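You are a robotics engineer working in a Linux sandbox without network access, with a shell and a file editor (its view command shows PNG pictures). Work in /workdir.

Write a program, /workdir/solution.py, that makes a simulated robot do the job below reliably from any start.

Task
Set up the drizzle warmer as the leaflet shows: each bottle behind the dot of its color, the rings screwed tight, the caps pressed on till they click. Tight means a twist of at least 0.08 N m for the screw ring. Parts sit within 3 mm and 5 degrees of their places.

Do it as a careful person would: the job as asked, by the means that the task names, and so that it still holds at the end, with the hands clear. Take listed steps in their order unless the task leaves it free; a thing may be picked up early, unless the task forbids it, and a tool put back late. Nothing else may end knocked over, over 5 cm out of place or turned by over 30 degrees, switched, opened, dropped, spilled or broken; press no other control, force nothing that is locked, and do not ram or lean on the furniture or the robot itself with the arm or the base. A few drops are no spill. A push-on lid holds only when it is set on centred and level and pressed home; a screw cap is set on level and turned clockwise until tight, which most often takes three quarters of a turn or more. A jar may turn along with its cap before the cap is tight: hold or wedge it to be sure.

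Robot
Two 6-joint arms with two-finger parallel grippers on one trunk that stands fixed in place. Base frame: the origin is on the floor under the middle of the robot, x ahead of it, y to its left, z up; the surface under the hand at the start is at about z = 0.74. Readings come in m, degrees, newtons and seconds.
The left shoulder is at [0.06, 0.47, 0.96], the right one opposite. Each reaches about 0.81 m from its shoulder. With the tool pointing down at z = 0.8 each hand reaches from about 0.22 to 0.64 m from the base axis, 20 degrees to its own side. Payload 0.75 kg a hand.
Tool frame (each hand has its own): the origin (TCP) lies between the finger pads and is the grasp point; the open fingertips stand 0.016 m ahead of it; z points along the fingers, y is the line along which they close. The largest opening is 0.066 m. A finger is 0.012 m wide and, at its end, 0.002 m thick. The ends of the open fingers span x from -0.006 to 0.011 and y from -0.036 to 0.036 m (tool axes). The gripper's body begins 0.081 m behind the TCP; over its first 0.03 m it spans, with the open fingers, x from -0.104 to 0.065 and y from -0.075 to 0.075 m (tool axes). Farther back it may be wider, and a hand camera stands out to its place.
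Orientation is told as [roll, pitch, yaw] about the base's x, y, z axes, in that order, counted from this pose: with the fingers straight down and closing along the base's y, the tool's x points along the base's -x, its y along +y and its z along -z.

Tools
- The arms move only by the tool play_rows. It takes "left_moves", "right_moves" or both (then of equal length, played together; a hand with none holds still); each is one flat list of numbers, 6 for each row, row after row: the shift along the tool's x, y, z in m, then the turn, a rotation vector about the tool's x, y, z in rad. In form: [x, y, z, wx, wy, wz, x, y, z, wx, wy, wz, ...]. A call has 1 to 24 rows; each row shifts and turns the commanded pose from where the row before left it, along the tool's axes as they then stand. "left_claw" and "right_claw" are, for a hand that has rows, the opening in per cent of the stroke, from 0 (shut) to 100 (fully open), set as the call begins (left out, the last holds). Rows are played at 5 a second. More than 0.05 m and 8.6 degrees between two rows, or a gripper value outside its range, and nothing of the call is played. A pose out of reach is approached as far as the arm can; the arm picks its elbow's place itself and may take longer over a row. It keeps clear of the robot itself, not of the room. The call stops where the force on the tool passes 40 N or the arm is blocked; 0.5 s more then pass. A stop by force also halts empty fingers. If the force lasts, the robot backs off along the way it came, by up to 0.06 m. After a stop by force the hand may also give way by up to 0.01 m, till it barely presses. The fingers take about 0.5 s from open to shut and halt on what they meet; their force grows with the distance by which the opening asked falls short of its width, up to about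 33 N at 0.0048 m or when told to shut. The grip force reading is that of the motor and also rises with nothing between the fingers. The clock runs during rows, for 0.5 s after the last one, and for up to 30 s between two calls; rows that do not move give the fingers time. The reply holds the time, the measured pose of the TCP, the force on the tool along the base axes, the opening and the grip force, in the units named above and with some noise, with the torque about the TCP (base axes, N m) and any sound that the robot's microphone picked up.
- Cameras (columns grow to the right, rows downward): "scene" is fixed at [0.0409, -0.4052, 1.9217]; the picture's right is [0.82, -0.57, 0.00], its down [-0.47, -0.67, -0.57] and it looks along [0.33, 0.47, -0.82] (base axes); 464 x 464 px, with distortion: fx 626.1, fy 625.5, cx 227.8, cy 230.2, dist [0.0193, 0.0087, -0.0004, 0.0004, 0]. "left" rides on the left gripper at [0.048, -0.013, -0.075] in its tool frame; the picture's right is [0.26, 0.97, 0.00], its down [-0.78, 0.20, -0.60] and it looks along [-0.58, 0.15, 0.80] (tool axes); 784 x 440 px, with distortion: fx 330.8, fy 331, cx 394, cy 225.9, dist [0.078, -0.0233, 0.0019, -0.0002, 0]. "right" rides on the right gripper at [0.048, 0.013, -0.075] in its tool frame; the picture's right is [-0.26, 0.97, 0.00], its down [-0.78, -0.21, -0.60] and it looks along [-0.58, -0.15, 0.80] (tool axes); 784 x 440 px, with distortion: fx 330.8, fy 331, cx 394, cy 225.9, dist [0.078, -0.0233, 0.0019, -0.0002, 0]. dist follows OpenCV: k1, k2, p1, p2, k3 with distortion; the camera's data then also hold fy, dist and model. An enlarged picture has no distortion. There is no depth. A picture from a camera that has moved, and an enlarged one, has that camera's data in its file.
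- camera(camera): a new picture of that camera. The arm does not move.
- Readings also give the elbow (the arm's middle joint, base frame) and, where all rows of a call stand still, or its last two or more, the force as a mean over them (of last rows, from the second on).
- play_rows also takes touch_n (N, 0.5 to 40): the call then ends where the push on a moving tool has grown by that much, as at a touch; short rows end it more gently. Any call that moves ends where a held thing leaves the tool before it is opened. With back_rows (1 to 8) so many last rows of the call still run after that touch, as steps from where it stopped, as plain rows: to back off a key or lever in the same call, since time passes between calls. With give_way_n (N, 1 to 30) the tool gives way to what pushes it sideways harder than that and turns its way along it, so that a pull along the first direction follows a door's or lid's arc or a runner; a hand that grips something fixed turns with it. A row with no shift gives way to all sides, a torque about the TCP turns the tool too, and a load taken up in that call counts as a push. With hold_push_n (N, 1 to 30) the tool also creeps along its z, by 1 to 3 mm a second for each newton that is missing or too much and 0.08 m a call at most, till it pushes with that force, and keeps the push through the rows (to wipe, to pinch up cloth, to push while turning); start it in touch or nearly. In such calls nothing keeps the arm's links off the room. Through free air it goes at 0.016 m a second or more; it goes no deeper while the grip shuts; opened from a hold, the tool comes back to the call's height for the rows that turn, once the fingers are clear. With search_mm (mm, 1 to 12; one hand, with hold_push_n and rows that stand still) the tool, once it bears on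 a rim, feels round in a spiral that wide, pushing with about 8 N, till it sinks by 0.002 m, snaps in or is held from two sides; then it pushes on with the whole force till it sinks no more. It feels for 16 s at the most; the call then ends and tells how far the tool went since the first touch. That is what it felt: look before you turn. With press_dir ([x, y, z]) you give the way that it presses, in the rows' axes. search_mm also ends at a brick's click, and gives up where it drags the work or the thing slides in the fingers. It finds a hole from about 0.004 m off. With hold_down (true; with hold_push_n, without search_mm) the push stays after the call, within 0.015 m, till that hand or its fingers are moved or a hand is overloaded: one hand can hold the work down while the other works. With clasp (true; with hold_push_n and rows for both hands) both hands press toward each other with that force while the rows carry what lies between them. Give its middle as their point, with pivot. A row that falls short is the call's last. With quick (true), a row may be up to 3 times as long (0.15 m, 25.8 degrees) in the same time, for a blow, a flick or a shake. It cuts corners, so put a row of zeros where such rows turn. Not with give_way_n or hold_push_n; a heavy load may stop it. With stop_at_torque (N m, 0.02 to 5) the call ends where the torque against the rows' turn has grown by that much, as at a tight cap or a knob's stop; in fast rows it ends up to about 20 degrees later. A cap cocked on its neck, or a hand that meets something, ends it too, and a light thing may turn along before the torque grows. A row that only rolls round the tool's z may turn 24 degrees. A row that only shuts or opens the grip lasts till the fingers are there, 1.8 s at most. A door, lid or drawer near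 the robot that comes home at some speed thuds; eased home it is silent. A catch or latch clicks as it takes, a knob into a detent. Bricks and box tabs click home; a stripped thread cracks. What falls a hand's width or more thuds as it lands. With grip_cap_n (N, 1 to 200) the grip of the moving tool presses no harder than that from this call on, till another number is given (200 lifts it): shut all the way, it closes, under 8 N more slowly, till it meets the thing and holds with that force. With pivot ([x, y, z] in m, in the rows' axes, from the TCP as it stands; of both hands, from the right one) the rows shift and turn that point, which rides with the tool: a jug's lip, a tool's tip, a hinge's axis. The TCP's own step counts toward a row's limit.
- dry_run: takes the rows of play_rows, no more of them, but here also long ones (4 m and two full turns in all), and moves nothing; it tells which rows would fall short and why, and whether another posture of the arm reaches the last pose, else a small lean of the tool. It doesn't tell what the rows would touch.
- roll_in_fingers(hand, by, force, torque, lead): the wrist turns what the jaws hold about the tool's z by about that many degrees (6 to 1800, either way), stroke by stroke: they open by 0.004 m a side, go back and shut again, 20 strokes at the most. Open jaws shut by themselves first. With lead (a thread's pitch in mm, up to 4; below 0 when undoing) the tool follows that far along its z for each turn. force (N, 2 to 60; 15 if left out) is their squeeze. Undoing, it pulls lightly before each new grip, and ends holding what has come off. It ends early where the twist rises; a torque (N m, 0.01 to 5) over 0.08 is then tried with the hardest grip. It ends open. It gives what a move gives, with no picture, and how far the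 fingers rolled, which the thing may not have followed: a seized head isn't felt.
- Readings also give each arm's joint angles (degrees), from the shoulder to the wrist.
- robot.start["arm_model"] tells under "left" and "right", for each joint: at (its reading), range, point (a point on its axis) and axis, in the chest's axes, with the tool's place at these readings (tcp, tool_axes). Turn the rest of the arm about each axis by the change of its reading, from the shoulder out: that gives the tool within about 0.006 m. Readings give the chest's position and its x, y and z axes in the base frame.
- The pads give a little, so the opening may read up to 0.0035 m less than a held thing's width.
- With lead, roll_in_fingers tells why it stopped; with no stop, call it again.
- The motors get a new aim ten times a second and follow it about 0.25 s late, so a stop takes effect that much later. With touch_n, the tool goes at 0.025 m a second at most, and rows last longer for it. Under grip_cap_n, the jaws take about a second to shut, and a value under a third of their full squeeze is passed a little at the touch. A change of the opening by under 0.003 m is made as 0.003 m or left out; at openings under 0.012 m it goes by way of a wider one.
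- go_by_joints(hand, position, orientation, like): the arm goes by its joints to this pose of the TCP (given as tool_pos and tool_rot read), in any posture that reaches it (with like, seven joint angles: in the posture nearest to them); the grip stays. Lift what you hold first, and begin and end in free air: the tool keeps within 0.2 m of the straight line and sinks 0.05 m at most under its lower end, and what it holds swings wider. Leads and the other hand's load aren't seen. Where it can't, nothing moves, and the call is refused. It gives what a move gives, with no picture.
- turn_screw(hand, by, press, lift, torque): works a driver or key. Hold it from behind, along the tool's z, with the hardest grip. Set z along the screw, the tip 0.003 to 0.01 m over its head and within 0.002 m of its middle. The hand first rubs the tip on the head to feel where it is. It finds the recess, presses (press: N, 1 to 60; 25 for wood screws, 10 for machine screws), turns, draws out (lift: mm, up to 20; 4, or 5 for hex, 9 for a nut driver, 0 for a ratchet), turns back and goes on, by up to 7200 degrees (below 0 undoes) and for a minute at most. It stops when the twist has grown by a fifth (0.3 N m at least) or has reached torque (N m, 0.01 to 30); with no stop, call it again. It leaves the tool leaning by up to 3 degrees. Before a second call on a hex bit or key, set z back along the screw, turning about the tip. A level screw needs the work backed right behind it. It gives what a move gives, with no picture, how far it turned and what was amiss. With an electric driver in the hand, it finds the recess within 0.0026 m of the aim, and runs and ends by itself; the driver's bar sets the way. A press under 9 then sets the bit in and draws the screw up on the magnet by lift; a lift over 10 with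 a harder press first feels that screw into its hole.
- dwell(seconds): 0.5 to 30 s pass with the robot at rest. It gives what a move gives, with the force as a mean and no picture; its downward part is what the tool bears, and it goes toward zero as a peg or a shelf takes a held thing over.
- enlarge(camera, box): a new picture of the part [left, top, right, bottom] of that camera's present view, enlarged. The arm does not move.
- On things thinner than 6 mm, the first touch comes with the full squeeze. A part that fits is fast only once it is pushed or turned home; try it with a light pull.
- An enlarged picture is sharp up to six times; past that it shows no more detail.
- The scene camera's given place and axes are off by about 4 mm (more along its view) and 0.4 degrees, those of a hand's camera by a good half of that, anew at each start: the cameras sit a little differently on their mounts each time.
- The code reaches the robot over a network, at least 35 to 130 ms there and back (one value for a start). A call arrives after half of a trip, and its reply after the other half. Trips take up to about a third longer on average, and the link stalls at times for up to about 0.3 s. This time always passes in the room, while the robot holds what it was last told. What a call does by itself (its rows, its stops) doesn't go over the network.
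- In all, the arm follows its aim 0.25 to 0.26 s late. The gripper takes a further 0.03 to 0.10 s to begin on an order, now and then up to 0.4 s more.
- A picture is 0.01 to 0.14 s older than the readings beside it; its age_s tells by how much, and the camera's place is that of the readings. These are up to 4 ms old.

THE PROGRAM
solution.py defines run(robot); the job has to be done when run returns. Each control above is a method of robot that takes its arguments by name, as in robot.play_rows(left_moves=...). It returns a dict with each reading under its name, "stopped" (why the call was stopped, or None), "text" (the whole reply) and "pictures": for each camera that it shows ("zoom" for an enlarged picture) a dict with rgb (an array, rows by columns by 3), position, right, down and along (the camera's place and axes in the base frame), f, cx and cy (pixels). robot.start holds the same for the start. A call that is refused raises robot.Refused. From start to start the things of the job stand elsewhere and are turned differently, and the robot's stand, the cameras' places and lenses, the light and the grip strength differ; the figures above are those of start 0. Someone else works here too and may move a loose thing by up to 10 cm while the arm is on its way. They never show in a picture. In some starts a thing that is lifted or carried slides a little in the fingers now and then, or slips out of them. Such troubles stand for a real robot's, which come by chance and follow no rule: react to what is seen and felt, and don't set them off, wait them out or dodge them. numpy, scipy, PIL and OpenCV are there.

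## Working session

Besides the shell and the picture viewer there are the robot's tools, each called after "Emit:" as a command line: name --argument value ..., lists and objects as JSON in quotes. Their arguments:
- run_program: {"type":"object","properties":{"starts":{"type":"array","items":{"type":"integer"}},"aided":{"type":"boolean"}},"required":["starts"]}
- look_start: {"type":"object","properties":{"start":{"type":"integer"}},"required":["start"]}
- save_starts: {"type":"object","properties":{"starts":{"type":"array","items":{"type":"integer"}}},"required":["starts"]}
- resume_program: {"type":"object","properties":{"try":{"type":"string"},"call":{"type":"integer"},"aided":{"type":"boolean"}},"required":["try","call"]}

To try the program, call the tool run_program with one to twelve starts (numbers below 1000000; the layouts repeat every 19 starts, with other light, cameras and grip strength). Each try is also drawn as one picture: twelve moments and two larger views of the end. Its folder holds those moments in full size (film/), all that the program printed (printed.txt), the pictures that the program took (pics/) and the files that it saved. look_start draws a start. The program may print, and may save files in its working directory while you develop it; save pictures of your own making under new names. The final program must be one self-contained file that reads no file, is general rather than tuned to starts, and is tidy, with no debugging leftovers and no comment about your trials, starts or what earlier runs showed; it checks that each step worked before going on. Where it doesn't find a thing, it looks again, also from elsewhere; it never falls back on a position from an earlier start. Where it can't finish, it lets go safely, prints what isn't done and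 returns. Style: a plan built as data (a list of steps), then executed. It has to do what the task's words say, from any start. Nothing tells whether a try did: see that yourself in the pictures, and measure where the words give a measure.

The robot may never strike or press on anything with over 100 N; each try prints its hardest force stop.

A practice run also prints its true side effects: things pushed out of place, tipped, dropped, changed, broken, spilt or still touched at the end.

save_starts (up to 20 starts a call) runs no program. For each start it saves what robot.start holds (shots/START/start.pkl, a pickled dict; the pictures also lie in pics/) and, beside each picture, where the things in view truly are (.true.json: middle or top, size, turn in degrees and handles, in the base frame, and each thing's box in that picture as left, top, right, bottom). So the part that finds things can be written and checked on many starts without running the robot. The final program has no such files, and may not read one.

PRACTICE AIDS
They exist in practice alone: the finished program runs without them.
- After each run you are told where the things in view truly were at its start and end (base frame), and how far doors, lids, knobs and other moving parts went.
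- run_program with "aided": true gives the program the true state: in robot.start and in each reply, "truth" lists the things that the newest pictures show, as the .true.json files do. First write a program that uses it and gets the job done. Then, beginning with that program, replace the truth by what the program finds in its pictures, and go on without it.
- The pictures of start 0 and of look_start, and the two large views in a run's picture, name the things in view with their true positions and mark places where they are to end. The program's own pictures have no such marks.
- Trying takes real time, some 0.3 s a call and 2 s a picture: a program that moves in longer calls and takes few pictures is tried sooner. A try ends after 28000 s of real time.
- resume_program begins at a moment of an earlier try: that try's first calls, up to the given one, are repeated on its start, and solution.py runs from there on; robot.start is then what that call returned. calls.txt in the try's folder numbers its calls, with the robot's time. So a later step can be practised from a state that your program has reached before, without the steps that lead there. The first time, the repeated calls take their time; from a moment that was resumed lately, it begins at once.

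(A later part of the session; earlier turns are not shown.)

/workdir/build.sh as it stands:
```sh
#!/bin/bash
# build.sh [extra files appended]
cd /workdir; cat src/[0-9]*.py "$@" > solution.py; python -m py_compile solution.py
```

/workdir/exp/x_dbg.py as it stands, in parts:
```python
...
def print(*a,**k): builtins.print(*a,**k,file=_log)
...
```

View /workdir/tmp/m1.png

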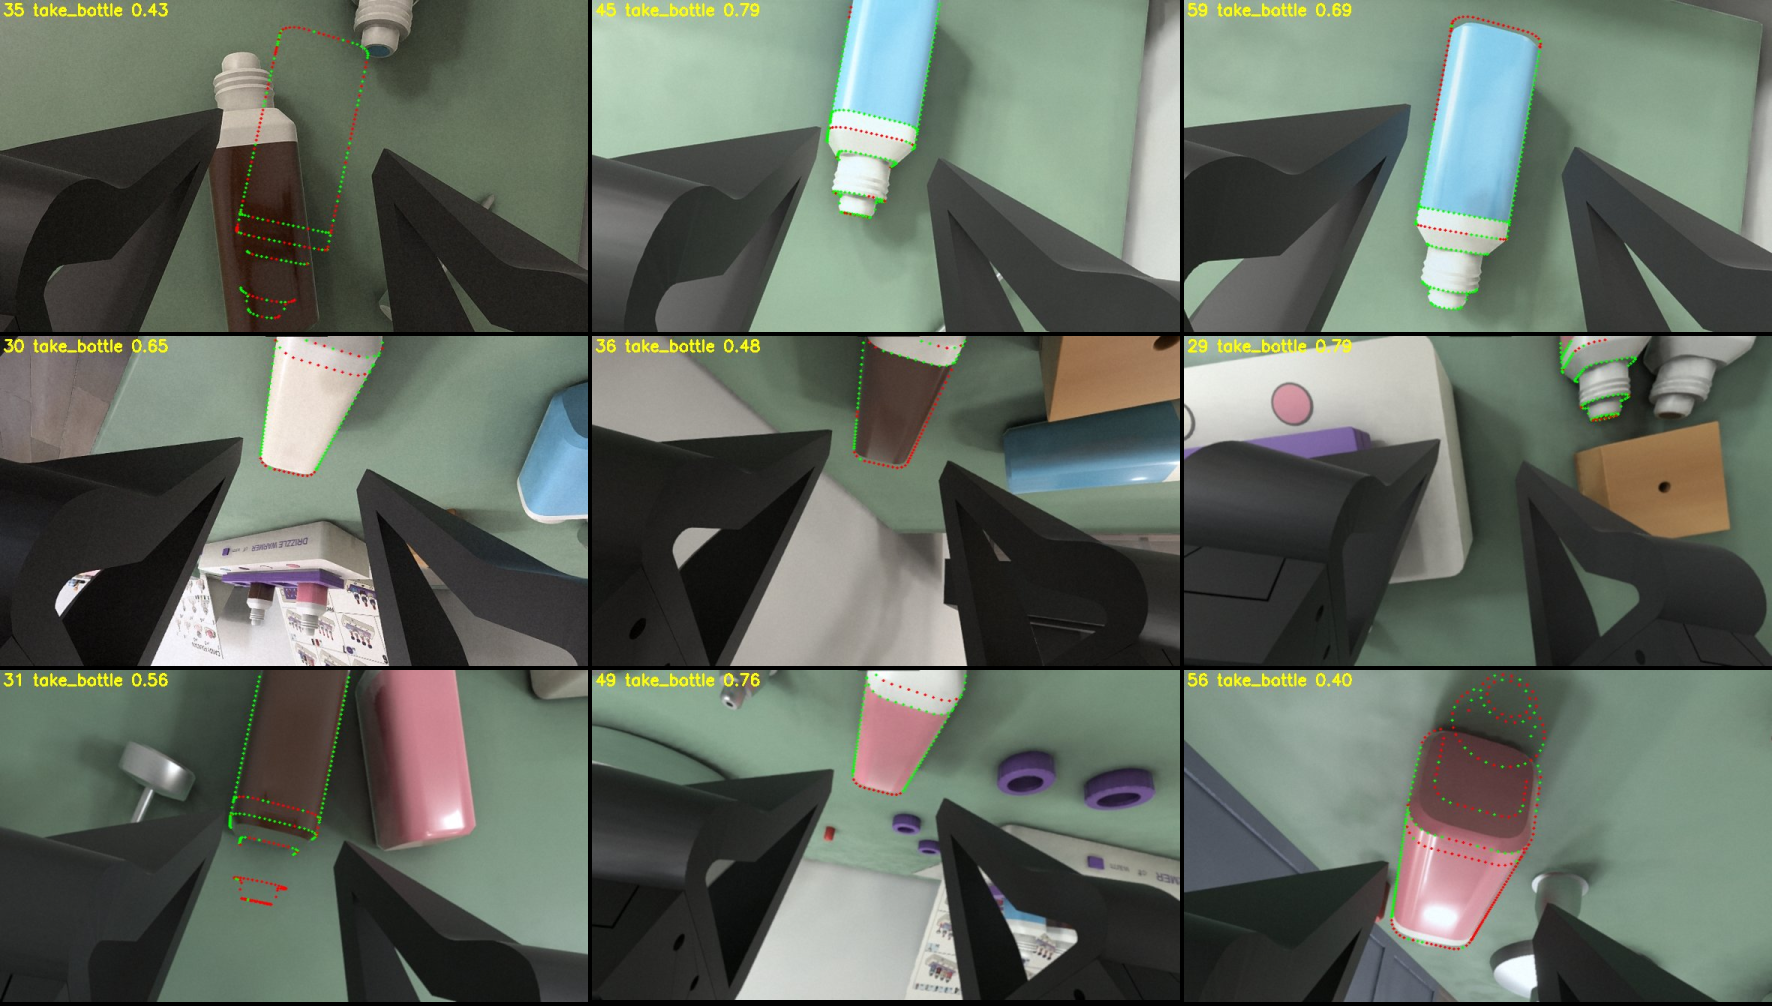

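```bash
cd /workdir && cat > solution.py <<'EOF'
import cv2, numpy as np
def run(robot):
    ims=[]
    def show(r):
        print(r["left_tool_pos"], r["left_tool_rot"], r["left_width"], r["left_grasp_force"], r["stopped"])
        ims.append(robot.camera(camera="left")["pictures"]["left"]["rgb"][..., ::-1])
    show(robot.start)
    for force in (8, 15, 200, 200):
        show(robot.play_rows(left_moves=[0]*24, left_claw=0, grip_cap_n=force))
    for k in range(5):
        robot.play_rows(left_moves=[0]*12, left_claw=73)
        r=robot.play_rows(left_moves=[0]*24, left_claw=0, grip_cap_n=200)
        print(r["left_tool_pos"], r["left_width"], r["stopped"])
    show(r)
    cv2.imwrite("probe.png", cv2.resize(np.vstack([np.hstack(ims[:3]), np.hstack(ims[3:6])]),None,fx=.6,fy=.6))
EOF
sed -n 452,457p runs/083_start405/calls.txt
```

```text
452 575.1 s go_by_joints
453 576.1 s go_by_joints
454 577.6 s play_rows
455 579.5 s play_rows
456 580.2 s go_by_joints
457 581.4 s play_rows
```

Emit:
resume_program --try "083_start405" --call 455

```text
start 405: the program ran to its end; ended at 600 s after 20 calls; force stops 0; side effects: none; picture: runs/084_start405/film.png
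truly, at the start (base frame, m): drizzle warmer middle [0.521, 0.226, 0.765], turned -93.0 degrees; warmer liner middle [0.415, 0.23, 0.763], turned -90.0 degrees; warmer cover middle [0.319, 0.217, 0.746], turned -92.0 degrees; pink candy bottle middle [0.337, 0.404, 0.795], turned -102.0 degrees; piping nozzle middle [0.449, 0.026, 0.756], turned 151.0 degrees; white candy bottle middle [0.336, 0.462, 0.795], turned 14.0 degrees; piping nozzle middle [0.461, -0.154, 0.756], turned 93.0 degrees; chocolate bottle middle [0.428, 0.475, 0.795], turned -98.0 degrees; piping nozzle middle [0.364, -0.151, 0.756], turned -75.0 degrees; blue candy bottle middle [0.397, 0.595, 0.795], turned -112.0 degrees; piping nozzle middle [0.637, 0.192, 0.756], turned -171.0 degrees; candy thermometer middle [0.555, 0.583, 0.749], turned 98.0 degrees; screw ring middle [0.326, 0.053, 0.747], turned -78.0 degrees; tip cap middle [0.354, -0.081, 0.749], turned -89.0 degrees; screw ring middle [0.388, 0.042, 0.747], turned -95.0 degrees; tip cap middle [0.38, -0.041, 0.749], turned -93.0 degrees
truly, at the end (base frame, m): drizzle warmer middle [0.521, 0.227, 0.765], turned -93.0 degrees; warmer liner middle [0.535, 0.225, 0.779], turned -93.0 degrees; warmer cover middle [0.535, 0.225, 0.8], turned -93.0 degrees; pink candy bottle middle [0.539, 0.309, 0.815], turned -93.0 degrees; piping nozzle middle [0.449, 0.026, 0.756], turned 151.0 degrees; white candy bottle middle [0.308, 0.507, 0.758], turned 35.0 degrees; piping nozzle middle [0.461, -0.154, 0.756], turned 93.0 degrees; chocolate bottle middle [0.534, 0.196, 0.815], turned -90.0 degrees; piping nozzle middle [0.364, -0.151, 0.756], turned -75.0 degrees; blue candy bottle middle [0.454, 0.577, 0.758], turned -107.0 degrees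; piping nozzle middle [0.317, 0.21, 0.756], turned -35.0 degrees; candy thermometer middle [0.555, 0.583, 0.749], turned 98.0 degrees; screw ring middle [0.326, 0.053, 0.747], turned -78.0 degrees; tip cap middle [0.354, -0.081, 0.749], turned -89.0 degrees; screw ring middle [0.388, 0.042, 0.747], turned -95.0 degrees; screw ring middle [0.431, -0.041, 0.747], turned -81.0 degrees
[0.3054, 0.5096, 0.7919] [1.2, -28.3, -60.6] 0.0 24.2 stopped in row 3 (left hand): the held thing left the tool; the commanded pose is now the measured one
[0.3055, 0.5096, 0.7919] [1.2, -28.3, -60.6] 0.0 24.2 None
[0.3055, 0.5096, 0.7919] [1.2, -28.3, -60.6] 0.0 24.1 None
[0.3056, 0.5096, 0.7919] [1.2, -28.3, -60.6] 0.0 24.2 None
[0.3056, 0.5097, 0.7919] [1.2, -28.3, -60.6] 0.0 24.1 None
[0.3056, 0.5097, 0.7919] 0.0 None
[0.3063, 0.5096, 0.792] 0.0 None
[0.3054, 0.5094, 0.7919] 0.0 None
[0.3055, 0.5095, 0.7919] 0.0 None
[0.3053, 0.5096, 0.7921] 0.0 None
[0.3053, 0.5096, 0.7921] [1.2, -28.4, -60.6] 0.0 24.5 None
```

```bash
cd /workdir; ./build.sh; sed -n '/^def righted/,$p' src/46_find.py
```

```text
def righted(thing, views):
    """A thing's pose; for a cap whose dark mouth shows at the wrong end, that pose turned end for end."""
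    if thing.kind.name != "cap":
        return thing.pose
    votes, circle = 0.0, np.c_[np.cos(AROUND), np.sin(AROUND), np.zeros(len(AROUND))][::6]
    for view, (level, way) in itertools.product(views, ((0, -1), (CAP.height, 1))):
        end = apply(thing.pose, Z * level)
        facing = way * unit(view.eye - end) @ thing.pose[:3, 2]
        if facing > 0.35 and view.shows(end, 10) and not view.behind_fingers(end[None])[0]:
            inner, outer = (np.median(view.colours_at(apply(thing.pose, Z * level + circle * radius)).mean(1))
                            for radius in (2 * MM, 5.4 * MM))
            votes += way * facing * min(view.scale(end) / 2000, 1) * (np.clip(outer - inner, 0, 0.6) - 0.3)
    return thing.pose @ frame(Z * CAP.height, turn(Y * np.pi)) if votes > 0.04 else thing.pose


def solids_round(thing, things):
    """The other things that may hide some of this one."""
    return [other.solid for other in things
            if other is not thing and other.covers(thing.middle, thing.kind.shape.radius + 0.04)]


class Search:
    """Looks for things on a patch of the table by matching their outlines as seen from above."""

    def __init__(self, views, grid):
        self.views, self.grid, self.fields = views, grid, {}
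        self.close = grid.cell < MM
        self.bare, self.seen = bare_map(views, grid)
        self.open = grid.grown((self.bare < 0.9) & (self.seen > 0.2), 8 * MM)
        self.ruled_out = np.zeros(grid.shape, bool)

    def rule_out(self, cells):
        self.ruled_out |= cells
        self.open &= ~cells

    def field(self, level, blur):
        if level not in self.fields:
            self.fields[level] = edge_field(self.views, self.grid, TABLE + level * 3 * MM)
        field = self.fields[level] * ~self.ruled_out
        return blur * (cv2.GaussianBlur(field.real, (0, 0), 0.7 * blur) + 1j * cv2.GaussianBlur(field.imag, (0, 0), 0.7 * blur))

    def guesses(self, kind, rest):
        """Yields the poses at which the outline of a kind, resting this way, matches; the best come first."""
        shape, grid = kind.shape, self.grid
        eye = apply(inverse(rest), [1e-4, 1e-4, 5])
        edges = shape.edges(eye, 1.5 * MM)
        points, tangents = (np.vstack([edge[k] for edge in edges]) for k in (0, 1))
        shown = np.nonzero(~shape.hides(points, eye) & (abs(tangents @ rest[2, :3]) < 0.8))[0]
        shown = shown[np.linspace(0, len(shown) - 1, min(len(shown), 70)).astype(int)]
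        points, angles = apply(rest, points[shown]), heading((tangents[shown] @ rest[:3, :3].T).T)
        levels, level = np.unique(np.rint(points[:, 2] / (3 * MM)).astype(int), return_inverse=True)
        stride = 3 if shape.long else 2 if shape.height > 0.05 else 1
        period = kind.period if abs(rest[2, 2]) > 0.9 else 2 * np.pi
        reach = np.linalg.norm(points[:, :2], axis=1).max()
        pad = int(reach / grid.cell) + 2
        fields = np.array([np.pad(self.field(k, stride), pad) for k in levels], np.complex64)
        rows, columns = np.nonzero(self.open[::stride, ::stride])
        centres = (rows * stride + pad) * fields.shape[2] + columns * stride + pad
        yaws = np.linspace(0, period, int(period * reach / (1.5 * (stride + 0.5) * grid.cell)) + 1, endpoint=False)
        scores = np.zeros((len(yaws), len(centres)), np.float32)
        for score, yaw in zip(scores, yaws):
            steps = np.rint(points @ turn(Z * yaw).T / grid.cell).astype(int)
            for k, (dx, dy, _), angle in zip(level, steps, angles + yaw):
                score -= (fields[k].take(centres + dy * fields.shape[2] + dx) * np.complex64(np.exp(-2j * angle))).real
        best = scores.max(0, initial=0)
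        while best.max(initial=0) > 0.02 * len(points):
            k = best.argmax()
            yaw = yaws[scores[:, k].argmax()]
            yield flat(*grid.floor[rows[k] * stride, columns[k] * stride], yaw) @ rest
            near = np.hypot(rows - rows[k], columns - columns[k]) * stride * grid.cell < 0.7 * shape.half.min()
            scores[np.ix_(abs(wrap(yaws - yaw)) < (45 * DEG if self.close else np.inf), near)] = 0
            best[near] = scores[:, near].max(0)

    def tint_share(self, kind, pose):
        """How much of a thing's surface has the colour of its kind."""
        if kind.tint is None:
            return 1.0
        points = apply(pose, kind.shape.surface)
        points = points[points[:, 2] > points[:, 2].max() - 3 * MM]
        shares = []
        for view in best_views(self.views, points.mean(0), 4):
            tint = view.colours_at(points) - view.arm.table_tint
            tint -= tint.mean(1, keepdims=True)
            shares.append(np.mean((unit(tint) @ kind.tint > 0.93) & (np.linalg.norm(tint, axis=1) > 0.18)))
        return np.median(shares) if shares else 0.0

    def fitted(self, guess, known):
        """The thing that fits the views best near a guess."""
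        views, shape = best_views(self.views, guess.middle, 5), guess.kind.shape
        for _ in range(2):
            fit = Fit(shape, guess.pose, views, on_table(guess, 1.5), solids_round(guess, known), shape.long or self.close)
            guess = Thing(guess.kind, righted(Thing(guess.kind, fit.pose), views), fit.support)
            if guess.pose is fit.pose:
                break
        return guess

    def find(self, kind, known, count, rests=None):
        """Up to `count` things of a kind that are not among the known ones, the likeliest first."""
        for thing in known:
            self.rule_out(self.grid.under(thing, 4 * MM))
        fits, guesses = [], [self.guesses(kind, rest) for rest in rests or kind.rests]
        spare = 3 if kind.shape.long or kind.tint is not None and not self.close else 8
        for _ in range(1 if self.close else 5):
            fits += [self.fitted(Thing(kind, pose), known) for rest in guesses for pose in itertools.islice(rest, count + spare)
                     if self.tint_share(kind, pose) > 0.25]
            found = []
            for thing in sorted(fits, key=lambda thing: -thing.support):
                if not any(other.covers(thing.middle, 3 * MM) for other in found):
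                    found.append(thing)
            if sum(thing.support > kind.sure for thing in found) >= count:
                break
        return found[:count]


def straight_edges(view):
    """The rays to both ends of every long straight edge in a picture."""
    grey = cv2.cvtColor(view.rgb, cv2.COLOR_RGB2GRAY)
    ends = cv2.createLineSegmentDetector().detect(grey)[0].reshape(-1, 2, 2)
    u, v = np.clip(ends.mean(1), 0, view.size - 1).astype(int).T
    lengths = np.linalg.norm(ends[:, 0] - ends[:, 1], axis=1) * ~view.fingers[v, u]
    return view.rays(ends[np.argsort(-lengths)[:40]]).reshape(-1, 2, 3)


def poses_on_lines(views, near):
    """Poses with their x axis along an edge that two views may share, low over the table and near a point."""
    lines = []
    for (view, rays), (other, others) in itertools.combinations(zip(views, map(straight_edges, views)), 2):
        planes = np.cross(others[:, 0], others[:, 1])
        spans = (planes @ (other.eye - view.eye))[:, None, None] / np.einsum("pk,nek->pne", planes, rays)
        lines.extend((view.eye + spans[..., None] * rays).reshape(-1, 2, 3))
    middles, runs = np.mean(lines, axis=1), np.diff(lines, axis=1)[:, 0]
    along = unit(runs)
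    across = unit(np.cross(Z, along))
    poses = np.tile(np.eye(4), (len(lines), 1, 1))
    poses[:, :3] = np.stack([along, across, np.cross(along, across), middles], axis=2)
    return poses[(abs(middles[:, 2] - TABLE - 0.065) < 0.065) & (abs(along[:, 2]) < 0.45)
                 & (np.linalg.norm(middles - near, axis=1) < 0.2) & (np.linalg.norm(runs, axis=1) < 0.25)]


def best_matching(poses, samples, views, count):
    """The poses that lay most edge samples (as Shape.edges gives them) on edges; no two are alike."""
    points, tangents, outward, cue = samples
    scores = []
    for some in np.array_split(poses, len(poses) // 2000 + 1):
        at, ahead, out = (np.einsum("pij,nj->pni", some[:, :3, :3], points + 1e-4 * step) + some[:, None, :3, 3]
                          for step in (0, tangents, outward))
        total, seen = 0, len(points) / 2
        for view in views:
            spots = view.project(at)
            normals = (view.project(ahead) - spots)[..., ::-1] * [-1, 1]
            normals *= np.sign(((view.project(out) - spots) * normals).sum(-1, keepdims=True))
            bins = np.rint(heading(np.moveaxis(normals, -1, 0)) * BINS / (2 * np.pi)).astype(int) % BINS
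            u, v = np.moveaxis(np.clip(np.rint(spots), 0, view.size - 1).astype(int), -1, 0)
            shown = view.shows(at, 3) & ~view.fingers[v, u] & (((view.eye - at) * some[:, None, :3, 2]).sum(-1) > 0)
            total, seen = total + (edge_maps(view, cue, 1, 1)[bins, v, u] * shown).sum(1), seen + shown.sum(1)
        scores.extend(total / seen)
    places = np.sort(np.einsum("pij,nj->pni", poses[:, :3], np.c_[points, np.ones(len(points))]), axis=1)
    left, best = np.argsort(scores)[::-1], []
    while len(left) and len(best) < count:
        best.append(poses[left[0]])
        left = left[abs(places[left] - places[left[0]]).max((1, 2)) > 3 * MM]
    return np.array(best).reshape(-1, 4, 4)


def slanted_poses(shape, views, near, solids):
    """Where a long part may lie at any slant: first one side of its rim is matched, then the other, then its ends.

    Poses that would put the part into the table or into one of the `solids` are passed over.
    """
    rim = shape.edges(Z, 10 * MM)[0]
    x, y = rim[0][:, :2].T
    side, middle = frame(-rim[0][y.argmax()] * [0, 1, 1]), (abs(x) < 0.06)
    section = np.array([(0, way * shape.half[1], level * shape.height, 1) for way in (-1, 0, 1) for level in (0, 0.5, 1)]).T
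    poses = poses_on_lines(views, near) @ side
    poses = np.vstack([poses, poses @ inverse(side) @ flat(0, 0, 0, np.pi) @ side])
    rolls = [inverse(side) @ frame(axes=turn(X * roll * DEG)) @ side for roll in range(-100, 101, 4)]
    slides = [frame(X * step * MM) for step in range(-110, 111, 2)]
    for changes, wanted, body, count in (([np.eye(4)], middle & (y > 0), section[:, -1:], 60), (rolls, middle, section, 12),
                                         (slides, abs(y) < 1, section, 8)):
        poses = (poses[:, None] @ np.array(changes)).reshape(-1, 4, 4)
        poses = poses[(poses @ body)[:, 2].min(1) > TABLE - 4 * MM]
        for solid, place in solids:
            poses = poses[~solid.contains((inverse(place) @ poses @ body)[:, :3].transpose(0, 2, 1), 4 * MM).any(1)]
        poses = best_matching(poses, (*(part[wanted] for part in rim[:3]), rim[3]), views, count)
    return list(poses)
```

```bash
cd /workdir && ls src && wc -l src/*.py && ls runs | tail -30
```

```text
00_head.py
10_geom.py
20_kin.py
25_view.py
26_shape.py
27_parts.py
30_arm.py
40_calib.py
45_map.py
46_find.py
50_terrain.py
55_route.py
60_world.py
65_handling.py
70_job.py
90_run.py
    29 src/00_head.py
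    84 src/10_geom.py
    76 src/20_kin.py
    95 src/25_view.py
   262 src/26_shape.py
   166 src/27_parts.py
   309 src/30_arm.py
   162 src/40_calib.py
   109 src/45_map.py
   260 src/46_find.py
    92 src/50_terrain.py
    96 src/55_route.py
   345 src/60_world.py
   171 src/65_handling.py
   599 src/70_job.py
    56 src/90_run.py
  2911 total
077_start132
077_start399
077_start401
077_start414
078_start579
078_start580
078_start581
078_start582
078_start586
079_start570
079_start572
079_start585
079_start587
079_start588
080_start585
081_start585
082_start572
083_start399
083_start400
083_start402
083_start403
083_start405
083_start407
083_start412
083_start413
083_start570
083_start572
083_start585
083_start588
084_start405
```

```bash
cd /workdir && cat src/27*.py && cat src/46*.py
```

```text
# ---------------------------------------------------------------------------------------------
# The kit and the gripper. Every part's origin is the middle of its foot. The warmer's origin lies
# under the middle of its well, its x axis runs along the well and its dots are on the -y side.
# ---------------------------------------------------------------------------------------------

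SLOT_X = (-84, -28, 28, 84)
SLOTS = range(len(SLOT_X))
DOT_Y, DOT_RADIUS = -46, 9.4
PROBE_HOLE = (135, 0)
# Heights of the parts' feet: on the warmer, above the table; on a bottle, above the bottle's foot.
WARMER_TOP, LINER_SEAT, COVER_SEAT, BOTTLE_SEAT, PROBE_SEAT = np.array([50, 16, 53.5, 20, 16]) * MM
NOZZLE_SEAT, RING_START, RING_SEAT, CAP_SEAT = np.array([102, 98.8, 93, 126.7]) * MM

WARMER = Shape(
    Loft([(0, 152, 56, 8), (50, 152, 56, 8)], at=(0, -12), rims={1: LIGHT_IN}),
    Loft([(16, 115.8, 25.8, 1.5), (50, 115.8, 25.8, 1.5)], hollow=True, rims={1: DARK_IN}),
    Loft([(16, 2.6, 2.6, 1.6), (50, 2.6, 2.6, 1.6)], at=PROBE_HOLE, hollow=True, rims={1: DARK_IN}),
    *[Loft([(49.9, DOT_RADIUS), (50, DOT_RADIUS)], at=(x, DOT_Y), rims={1: DARK_IN}) for x in SLOT_X])
LINER = Shape(
    Loft([(0, 114.8, 24.8, 5.5), (45.6, 114.8, 24.8, 5.5)]),
    Loft([(2, 112.5, 22.2, 3.2), (45.6, 112.5, 22.2, 3.2)], hollow=True, rims={1: DARK_IN}))
LINER_HULL = Shape(LINER.lofts[0])
COVER = Shape(
    Loft([(0, 119, 29, 1), (13, 119, 29, 1)], rims={1: PURPLE_IN}),
    Loft([(0, 116, 26, 1), (9, 116, 26, 1)], hollow=True),
    *[Loft([(9, 18.8, 18.8, 7), (13, 18.8, 18.8, 7)], at=(x, 0), hollow=True, rims={0: ANY, 1: ANY}) for x in SLOT_X])
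BOTTLE = Shape(
    Loft([(0, 18, 18, 8.5), (72, 18, 18, 8.5), (78.7, 18, 18, 8.5), (86, 12.2, 12.2, 5.5)],
         rims={0: ANY, 1: ANY, 2: ANY, 3: ANY}, limbs={0: ANY, 1: ANY}),
    Loft([(86, 11.5), (93, 11.5), (94, 12.2), (100.5, 12.2), (102, 11.4)], rims={4: ANY}),
    Loft([(102, 7.9), (107.8, 7.9), (110, 6.5)], rims={2: ANY}, limbs={0: ANY}),
    Loft([(110, 5), (110.05, 5)], rims={1: DARK_IN}))
NOZZLE = Shape(
    Loft([(0, 12), (2, 12)], rims={1: ANY}),
    Loft([(2, 9.5), (13, 9.5), (24, 6.05)], rims={0: ANY, 2: ANY}, limbs={0: ANY, 1: ANY}),
    Loft([(24, 4), (31.3, 4), (33, 2.8)], rims={2: ANY}, limbs={0: ANY}),
    Loft([(30, 1.3), (33, 1.3)], hollow=True, rims={1: DARK_IN}))
RING = Shape(
    Loft([(0, 16.6), (13, 16.6), (14, 15.5)], rims={0: ANY, 1: ANY}, limbs={0: ANY}),
    Loft([(0, 13), (11.3, 13), (11.4, 10.5), (14, 10.5)], hollow=True, rims={3: ANY}))
CAP = Shape(
    Loft([(0, 7), (9.4, 7), (16, 7), (18, 6.3), (19, 5.4)], rims={0: ANY, 1: ANY, 3: ANY, 4: ANY}, limbs={0: ANY, 1: ANY}),
    Loft([(0, 4.3), (9, 4.3)], hollow=True, rims={0: DARK_IN}))
PROBE = Shape(
    Loft([(66, 4), (68.3, 14.4), (79.3, 14.4), (80.5, 13)], rims={1: ANY, 2: ANY, 3: ANY}, limbs={1: ANY}),
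    Loft([(0, 0.5), (3, 2), (66, 2)], limbs={0: ANY, 1: ANY}))
STAND = Shape(
    Loft([(0, 25, 25, 1), (42, 25, 25, 1)], rims={1: ANY}),
    Loft([(10, 2.6), (42, 2.6)], hollow=True, rims={1: DARK_IN}))

FINGERTIP = np.array([4.3, 0, 16.4]) * MM
STROKE, SLACK = 66 * MM, 12 * MM
PITCH_STEP = 7.5
ALL_ROUND = np.arange(0, 360, 7.5)


def opening_for(width):
    return min(width + SLACK, STROKE)


class Grip:
    """Where the fingers take a part (mm, degrees): their tips `height` above its foot and `aside` from
    its middle, where it is `width` wide. The tool may face `facings` in the part's frame, pitch about
    its closing line by up to `pitch`, and lean across that line by `leans`; the fingers open by `slack`.
    A `makeshift` serves only to move the part. What is pinched by a thin wall comes into line with the fingers.
    """

    def __init__(self, height, width, pitch, facings=ALL_ROUND, leans=(0,), aside=0, cost=0.0, makeshift=False, slack=12):
        self.height, self.width, self.aside, self.pinch = height * MM, width * MM, aside * MM, width < 4
        self.opening = min(self.width + slack * MM, STROKE)
        self.pitches = np.arange(-(pitch // PITCH_STEP), pitch // PITCH_STEP + 1) * PITCH_STEP
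        self.facings, self.leans, self.cost, self.makeshift = facings, leans, cost, makeshift


class Hold:
    """A grip at one facing, lean and pitch; `tool` is the tool's pose in the part's frame."""

    def __init__(self, grip, facing, lean, pitch):
        self.grip, self.facing, self.pitch = grip, facing * DEG, pitch * DEG
        axes = turn(X * lean * DEG) @ turn(-Y * self.pitch) @ DOWN
        tips = Y * grip.aside + Z * (grip.height + (2 + 4 * abs(np.sin(self.pitch))) * MM) + axes[:, 2] * 2 * MM
        self.tool = flat(0, 0, 0, self.facing) @ frame(tips - axes @ FINGERTIP, axes)
        self.cost = grip.cost + grip.pinch * (lean / 25) ** 2


class Kind:
    """A sort of part.

    period: the turn about its axis after which it looks the same (0 if round);
    sure: the support from which a sighting needs no closer look;
    rests: the ways it can lie on the table, as (lean of its axis, height of its origin);
    tint: how its colour differs from the table's; marks: points on it (mm) that help to calibrate;
    pitch: the one at which it is best held for putting it in place.
    Holds that differ only by the part's symmetry form a family. Its neighbours differ by a pitch step,
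    and it is `shut` into another one if the part turns as the fingers close.
    """

    def __init__(self, name, shape, count, period, sure, rests, grips=(), tint=None, marks=(), pitch=0):
        self.name, self.shape, self.count, self.period, self.sure = name, shape, count, period * DEG, sure
        self.tint, self.marks, self.pitch = tint, np.array(marks) * MM, pitch * DEG
        self.rests = [frame((-np.sin(lean * DEG) * shape.height / 2, 0, lift * MM), turn(Y * lean * DEG))
                      for lean, lift in rests]
        self.holds, members = [], {}
        for grip in grips:
            for facing, lean, pitch in itertools.product(grip.facings, grip.leans, grip.pitches):
                members.setdefault((grip, facing % period if period else 0, lean, pitch), []).append(len(self.holds))
                self.holds.append(Hold(grip, facing, lean, pitch))
        self.tools = np.array([hold.tool for hold in self.holds])
        self.openings = np.array([hold.grip.opening for hold in self.holds])
        self.families = np.array(list(members.values()))
        order = {family: index for index, family in enumerate(members)}
        self.neighbours = np.array([[order.get((*family[:3], family[3] + step * PITCH_STEP), index) for step in (0, -1, 1)]
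                                    for family, index in order.items()])
        self.shut = np.array([order[grip, facing, 0 if grip.pinch else lean, pitch] for grip, facing, lean, pitch in order])


UPRIGHT, ALONG, ACROSS = (0, 0), (0, 180), (90, 270)
PURPLE, RED = unit(np.array([[1, -6, 5], [9, -5, -4.0]]))
KINDS = {kind.name: kind for kind in (
    Kind("warmer", WARMER, 1, 360, 0.4, [UPRIGHT], marks=[(x, y, 50) for x in (-100, 100) for y in (-46, 26)]),
    Kind("cover", COVER, 1, 180, 0.55, [UPRIGHT], [Grip(3, 58, 45, ALONG), Grip(5, 18.4, 38, ACROSS, cost=2)],
         PURPLE, [(-84, 0, 12), (84, 0, 12)]),
    Kind("liner", LINER, 1, 180, 0.72, [UPRIGHT],
         [Grip(28, 50, 45, ALONG), Grip(37, 50, 45, ALONG, cost=2),
          *[Grip(26, 2.5, 23, ACROSS, aside=aside, cost=5, slack=20) for aside in (-113.6, 113.6)],
          *[Grip(34, 2.5, 30, ALONG, range(-45, 46, 15), aside, 4, True, 24) for aside in (-23.6, 23.6)]]),
    Kind("stand", STAND, 1, 90, 0.6, [UPRIGHT]),
    Kind("bottle", BOTTLE, 4, 90, 0.44, [UPRIGHT, (90, 18)],
         [Grip(90, 24.4, 90, ALL_ROUND[::2]), Grip(45, 36, 143, ALONG + ACROSS, makeshift=True)], marks=[(0, 0, 85)]),
    Kind("ring", RING, 4, 0, 0.55, [UPRIGHT, (90, 16.4), (180, 14)],
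         [Grip(4, 32.8, 180), Grip(7, 32.8, 53, cost=2, makeshift=True),
          *[Grip(6, 9, 45, aside=aside, cost=6, makeshift=True) for aside in (-12, 12)]], PURPLE, [(0, 0, 11)]),
    Kind("cap", CAP, 4, 0, 0.7, [UPRIGHT, (90, 7), (180, 19)],
         [Grip(5, 14, 180), Grip(7.5, 19, 0, leans=(-90, 90), cost=2, makeshift=True)], RED),
    Kind("thermometer", PROBE, 1, 0, 0.6, [(79.3, 1.4)], [Grip(69, 28.8, 128, slack=7)], pitch=20),
    Kind("nozzle", NOZZLE, 4, 0, 0.6, [UPRIGHT, (105, 12.1)],
         [Grip(5, 19, 158), Grip(24, 8, 53, cost=3, makeshift=True)]))}

# One finger in the tool frame (mm), with y counted outward from its tip.
FINGER_PIECES = [np.array([[-0.9, 0, 16.3], [9.4, 0, 16.5], [9.4, 2, 16.5], [-0.9, 2, 16.3],
                           [-24, 6.3, -48], [20.3, 5.4, -38], [20.3, 24.4, -38], [-24, 30, -48]]),
                 np.array([(x, y, z) for x, z in ((15, -37), (26, -45), (28, -51), (25, -57), (20, -71),
                                                  (-31, -71), (-30, -50)) for y in (6, 30)])]
FINGER_PLANES = [ConvexHull(piece * MM).equations for piece in FINGER_PIECES]
FINGER_EDGES = [([9.38, 0, 16.51], [-0.87, -0.16, 16.2], Z),
                ([-0.87, -0.16, 16.2], [-15.22, 3.78, -23.8], -X),
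                ([9.19, 2.89, 14.56], [14.97, 14.44, -13.44], X)]


class Fingertips:
    """The edges that the open fingers show against the room."""
    radius, long = 0.04, False

    @staticmethod
    def edges(eye, spacing):
        return [(*line_samples(*((np.array([start, end]) * MM + Y * STROKE / 2) * [1, side, 1]), out, spacing), DARK_IN)
                for start, end, out in FINGER_EDGES for side in (1, -1)]

    @staticmethod
    def hides(points, eye):
        return np.zeros(len(points), bool)


FINGERTIPS = Fingertips()




# ---------------------------------------------------------------------------------------------
# Finding things
# ---------------------------------------------------------------------------------------------

SEEN = 0.62


class Thing:
    """A part of the kit.

    `support` tells how well its outline was seen, `slot` which dot it belongs to, `seat` where it is being put.
    """

    def __init__(self, kind, pose, support=1.0):
        self.kind, self.pose, self.support = kind, pose, support
        self.slot, self.seat, self.placed, self.lost = None, None, False, False

    @property
    def points(self):
        return apply(self.pose, self.kind.shape.surface)

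    @property
    def middle(self):
        return apply(self.pose, Z * self.kind.shape.height / 2)

    @property
    def solid(self):
        return LINER_HULL if self.kind.shape is LINER else self.kind.shape, self.pose

    @property
    def at_rest(self):
        """Whether it lies flat on the table."""
        return any(abs(self.pose[2, 2] - rest[2, 2]) < 0.03 and abs(self.pose[2, 3] - TABLE - rest[2, 3]) < 3 * MM
                   for rest in self.kind.rests)

    def shown_by(self, fit):
        """Whether a fit shows the thing; a weak one counts only right where the thing is expected."""
        return fit.support > self.kind.sure * (SEEN if norm((fit.pose - self.pose)[:3, 3]) < 3.5 * MM else 0.85)

    def covers(self, points, margin=0.0):
        """Whether points lie over the thing's bounding box, grown by a margin."""
        shape, offset = self.kind.shape, (np.asarray(points) - self.middle) * [1, 1, 0]
        if lean_of(self.pose) % np.pi < 20 * DEG and not self.kind.period:
            return np.linalg.norm(offset, axis=-1) < shape.radius + margin
        return np.all(abs(offset @ self.pose[:3, :3]) < np.r_[shape.half, shape.height / 2] + margin, axis=-1)


def best_views(views, point, count, steep=0.0):
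    """The views that show a point largest and most steeply."""
    def worth(view):
        shown = view.shows(point, 10) and not view.behind_fingers(point[None])[0]
        rise = unit(view.eye - point)[2]
        return shown * (rise > steep) * min(view.scale(point), 3000) * rise ** 2
    return [view for view in sorted(views, key=worth, reverse=True)[:count] if worth(view) > 0]


def on_table(thing, shift):
    """Freedoms of a thing that rests on the table, `shift` mm from where it is thought to be."""
    shape, standing = thing.kind.shape, abs(thing.pose[2, 2]) > 0.9
    spin = 0 if standing and not thing.kind.period else 0.08 * shift / max(shape.radius, shape.height / 2)
    return freedoms((shift, shift, 0.3), (0, 0, spin), lever=-thing.pose[:3, 2] * shape.height / 2)


def anyhow(thing, shift):
    """Freedoms of a thing that may lie in any way, `shift` mm from where it is thought to be."""
    shape, axes = thing.kind.shape, thing.pose[:3, :3]
    levers = np.hypot([shape.half[1], shape.half[0], shape.half[0]], shape.height / 4)
    spins = shift * MM / DEG / levers * [1, 1, bool(thing.kind.period)]
    return freedoms([shift] * 3, spins, axes, -axes[:, 2] * shape.height * (1 if shape.long else 0.5))


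def righted(thing, views):
    """A thing's pose; for a cap whose dark mouth shows at the wrong end, that pose turned end for end."""
    if thing.kind.name != "cap":
        return thing.pose
    votes, circle = 0.0, np.c_[np.cos(AROUND), np.sin(AROUND), np.zeros(len(AROUND))][::6]
    for view, (level, way) in itertools.product(views, ((0, -1), (CAP.height, 1))):
        end = apply(thing.pose, Z * level)
        facing = way * unit(view.eye - end) @ thing.pose[:3, 2]
        if facing > 0.35 and view.shows(end, 10) and not view.behind_fingers(end[None])[0]:
            inner, outer = (np.median(view.colours_at(apply(thing.pose, Z * level + circle * radius)).mean(1))
                            for radius in (2 * MM, 5.4 * MM))
            votes += way * facing * min(view.scale(end) / 2000, 1) * (np.clip(outer - inner, 0, 0.6) - 0.3)
    return thing.pose @ frame(Z * CAP.height, turn(Y * np.pi)) if votes > 0.04 else thing.pose


def solids_round(thing, things):
    """The other things that may hide some of this one."""
    return [other.solid for other in things
            if other is not thing and other.covers(thing.middle, thing.kind.shape.radius + 0.04)]


class Search:
    """Looks for things on a patch of the table by matching their outlines as seen from above."""

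    def __init__(self, views, grid):
        self.views, self.grid, self.fields = views, grid, {}
        self.close = grid.cell < MM
        self.bare, self.seen = bare_map(views, grid)
        self.open = grid.grown((self.bare < 0.9) & (self.seen > 0.2), 8 * MM)
        self.ruled_out = np.zeros(grid.shape, bool)

    def rule_out(self, cells):
        self.ruled_out |= cells
        self.open &= ~cells

    def field(self, level, blur):
        if level not in self.fields:
            self.fields[level] = edge_field(self.views, self.grid, TABLE + level * 3 * MM)
        field = self.fields[level] * ~self.ruled_out
        return blur * (cv2.GaussianBlur(field.real, (0, 0), 0.7 * blur) + 1j * cv2.GaussianBlur(field.imag, (0, 0), 0.7 * blur))

    def guesses(self, kind, rest):
        """Yields the poses at which the outline of a kind, resting this way, matches; the best come first."""
        shape, grid = kind.shape, self.grid
        eye = apply(inverse(rest), [1e-4, 1e-4, 5])
        edges = shape.edges(eye, 1.5 * MM)
        points, tangents = (np.vstack([edge[k] for edge in edges]) for k in (0, 1))
        shown = np.nonzero(~shape.hides(points, eye) & (abs(tangents @ rest[2, :3]) < 0.8))[0]
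        shown = shown[np.linspace(0, len(shown) - 1, min(len(shown), 70)).astype(int)]
        points, angles = apply(rest, points[shown]), heading((tangents[shown] @ rest[:3, :3].T).T)
        levels, level = np.unique(np.rint(points[:, 2] / (3 * MM)).astype(int), return_inverse=True)
        stride = 3 if shape.long else 2 if shape.height > 0.05 else 1
        period = kind.period if abs(rest[2, 2]) > 0.9 else 2 * np.pi
        reach = np.linalg.norm(points[:, :2], axis=1).max()
        pad = int(reach / grid.cell) + 2
        fields = np.array([np.pad(self.field(k, stride), pad) for k in levels], np.complex64)
        rows, columns = np.nonzero(self.open[::stride, ::stride])
        centres = (rows * stride + pad) * fields.shape[2] + columns * stride + pad
        yaws = np.linspace(0, period, int(period * reach / (1.5 * (stride + 0.5) * grid.cell)) + 1, endpoint=False)
        scores = np.zeros((len(yaws), len(centres)), np.float32)
        for score, yaw in zip(scores, yaws):
            steps = np.rint(points @ turn(Z * yaw).T / grid.cell).astype(int)
            for k, (dx, dy, _), angle in zip(level, steps, angles + yaw):
                score -= (fields[k].take(centres + dy * fields.shape[2] + dx) * np.complex64(np.exp(-2j * angle))).real
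        best = scores.max(0, initial=0)
        while best.max(initial=0) > 0.02 * len(points):
            k = best.argmax()
            yaw = yaws[scores[:, k].argmax()]
            yield flat(*grid.floor[rows[k] * stride, columns[k] * stride], yaw) @ rest
            near = np.hypot(rows - rows[k], columns - columns[k]) * stride * grid.cell < 0.7 * shape.half.min()
            scores[np.ix_(abs(wrap(yaws - yaw)) < (45 * DEG if self.close else np.inf), near)] = 0
            best[near] = scores[:, near].max(0)

    def tint_share(self, kind, pose):
        """How much of a thing's surface has the colour of its kind."""
        if kind.tint is None:
            return 1.0
        points = apply(pose, kind.shape.surface)
        points = points[points[:, 2] > points[:, 2].max() - 3 * MM]
        shares = []
        for view in best_views(self.views, points.mean(0), 4):
            tint = view.colours_at(points) - view.arm.table_tint
            tint -= tint.mean(1, keepdims=True)
            shares.append(np.mean((unit(tint) @ kind.tint > 0.93) & (np.linalg.norm(tint, axis=1) > 0.18)))
        return np.median(shares) if shares else 0.0

    def fitted(self, guess, known):
        """The thing that fits the views best near a guess."""
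        views, shape = best_views(self.views, guess.middle, 5), guess.kind.shape
        for _ in range(2):
            fit = Fit(shape, guess.pose, views, on_table(guess, 1.5), solids_round(guess, known), shape.long or self.close)
            guess = Thing(guess.kind, righted(Thing(guess.kind, fit.pose), views), fit.support)
            if guess.pose is fit.pose:
                break
        return guess

    def find(self, kind, known, count, rests=None):
        """Up to `count` things of a kind that are not among the known ones, the likeliest first."""
        for thing in known:
            self.rule_out(self.grid.under(thing, 4 * MM))
        fits, guesses = [], [self.guesses(kind, rest) for rest in rests or kind.rests]
        spare = 3 if kind.shape.long or kind.tint is not None and not self.close else 8
        for _ in range(1 if self.close else 5):
            fits += [self.fitted(Thing(kind, pose), known) for rest in guesses for pose in itertools.islice(rest, count + spare)
                     if self.tint_share(kind, pose) > 0.25]
            found = []
            for thing in sorted(fits, key=lambda thing: -thing.support):
                if not any(other.covers(thing.middle, 3 * MM) for other in found):
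                    found.append(thing)
            if sum(thing.support > kind.sure for thing in found) >= count:
                break
        return found[:count]


def straight_edges(view):
    """The rays to both ends of every long straight edge in a picture."""
    grey = cv2.cvtColor(view.rgb, cv2.COLOR_RGB2GRAY)
    ends = cv2.createLineSegmentDetector().detect(grey)[0].reshape(-1, 2, 2)
    u, v = np.clip(ends.mean(1), 0, view.size - 1).astype(int).T
    lengths = np.linalg.norm(ends[:, 0] - ends[:, 1], axis=1) * ~view.fingers[v, u]
    return view.rays(ends[np.argsort(-lengths)[:40]]).reshape(-1, 2, 3)


def poses_on_lines(views, near):
    """Poses with their x axis along an edge that two views may share, low over the table and near a point."""
    lines = []
    for (view, rays), (other, others) in itertools.combinations(zip(views, map(straight_edges, views)), 2):
        planes = np.cross(others[:, 0], others[:, 1])
        spans = (planes @ (other.eye - view.eye))[:, None, None] / np.einsum("pk,nek->pne", planes, rays)
        lines.extend((view.eye + spans[..., None] * rays).reshape(-1, 2, 3))
    middles, runs = np.mean(lines, axis=1), np.diff(lines, axis=1)[:, 0]
    along = unit(runs)
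    across = unit(np.cross(Z, along))
    poses = np.tile(np.eye(4), (len(lines), 1, 1))
    poses[:, :3] = np.stack([along, across, np.cross(along, across), middles], axis=2)
    return poses[(abs(middles[:, 2] - TABLE - 0.065) < 0.065) & (abs(along[:, 2]) < 0.45)
                 & (np.linalg.norm(middles - near, axis=1) < 0.2) & (np.linalg.norm(runs, axis=1) < 0.25)]


def best_matching(poses, samples, views, count):
    """The poses that lay most edge samples (as Shape.edges gives them) on edges; no two are alike."""
    points, tangents, outward, cue = samples
    scores = []
    for some in np.array_split(poses, len(poses) // 2000 + 1):
        at, ahead, out = (np.einsum("pij,nj->pni", some[:, :3, :3], points + 1e-4 * step) + some[:, None, :3, 3]
                          for step in (0, tangents, outward))
        total, seen = 0, len(points) / 2
        for view in views:
            spots = view.project(at)
            normals = (view.project(ahead) - spots)[..., ::-1] * [-1, 1]
            normals *= np.sign(((view.project(out) - spots) * normals).sum(-1, keepdims=True))
            bins = np.rint(heading(np.moveaxis(normals, -1, 0)) * BINS / (2 * np.pi)).astype(int) % BINS
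            u, v = np.moveaxis(np.clip(np.rint(spots), 0, view.size - 1).astype(int), -1, 0)
            shown = view.shows(at, 3) & ~view.fingers[v, u] & (((view.eye - at) * some[:, None, :3, 2]).sum(-1) > 0)
            total, seen = total + (edge_maps(view, cue, 1, 1)[bins, v, u] * shown).sum(1), seen + shown.sum(1)
        scores.extend(total / seen)
    places = np.sort(np.einsum("pij,nj->pni", poses[:, :3], np.c_[points, np.ones(len(points))]), axis=1)
    left, best = np.argsort(scores)[::-1], []
    while len(left) and len(best) < count:
        best.append(poses[left[0]])
        left = left[abs(places[left] - places[left[0]]).max((1, 2)) > 3 * MM]
    return np.array(best).reshape(-1, 4, 4)


def slanted_poses(shape, views, near, solids):
    """Where a long part may lie at any slant: first one side of its rim is matched, then the other, then its ends.

    Poses that would put the part into the table or into one of the `solids` are passed over.
    """
    rim = shape.edges(Z, 10 * MM)[0]
    x, y = rim[0][:, :2].T
    side, middle = frame(-rim[0][y.argmax()] * [0, 1, 1]), (abs(x) < 0.06)
    section = np.array([(0, way * shape.half[1], level * shape.height, 1) for way in (-1, 0, 1) for level in (0, 0.5, 1)]).T
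    poses = poses_on_lines(views, near) @ side
    poses = np.vstack([poses, poses @ inverse(side) @ flat(0, 0, 0, np.pi) @ side])
    rolls = [inverse(side) @ frame(axes=turn(X * roll * DEG)) @ side for roll in range(-100, 101, 4)]
    slides = [frame(X * step * MM) for step in range(-110, 111, 2)]
    for changes, wanted, body, count in (([np.eye(4)], middle & (y > 0), section[:, -1:], 60), (rolls, middle, section, 12),
                                         (slides, abs(y) < 1, section, 8)):
        poses = (poses[:, None] @ np.array(changes)).reshape(-1, 4, 4)
        poses = poses[(poses @ body)[:, 2].min(1) > TABLE - 4 * MM]
        for solid, place in solids:
            poses = poses[~solid.contains((inverse(place) @ poses @ body)[:, :3].transpose(0, 2, 1), 4 * MM).any(1)]
        poses = best_matching(poses, (*(part[wanted] for part in rim[:3]), rim[3]), views, count)
    return list(poses)
```

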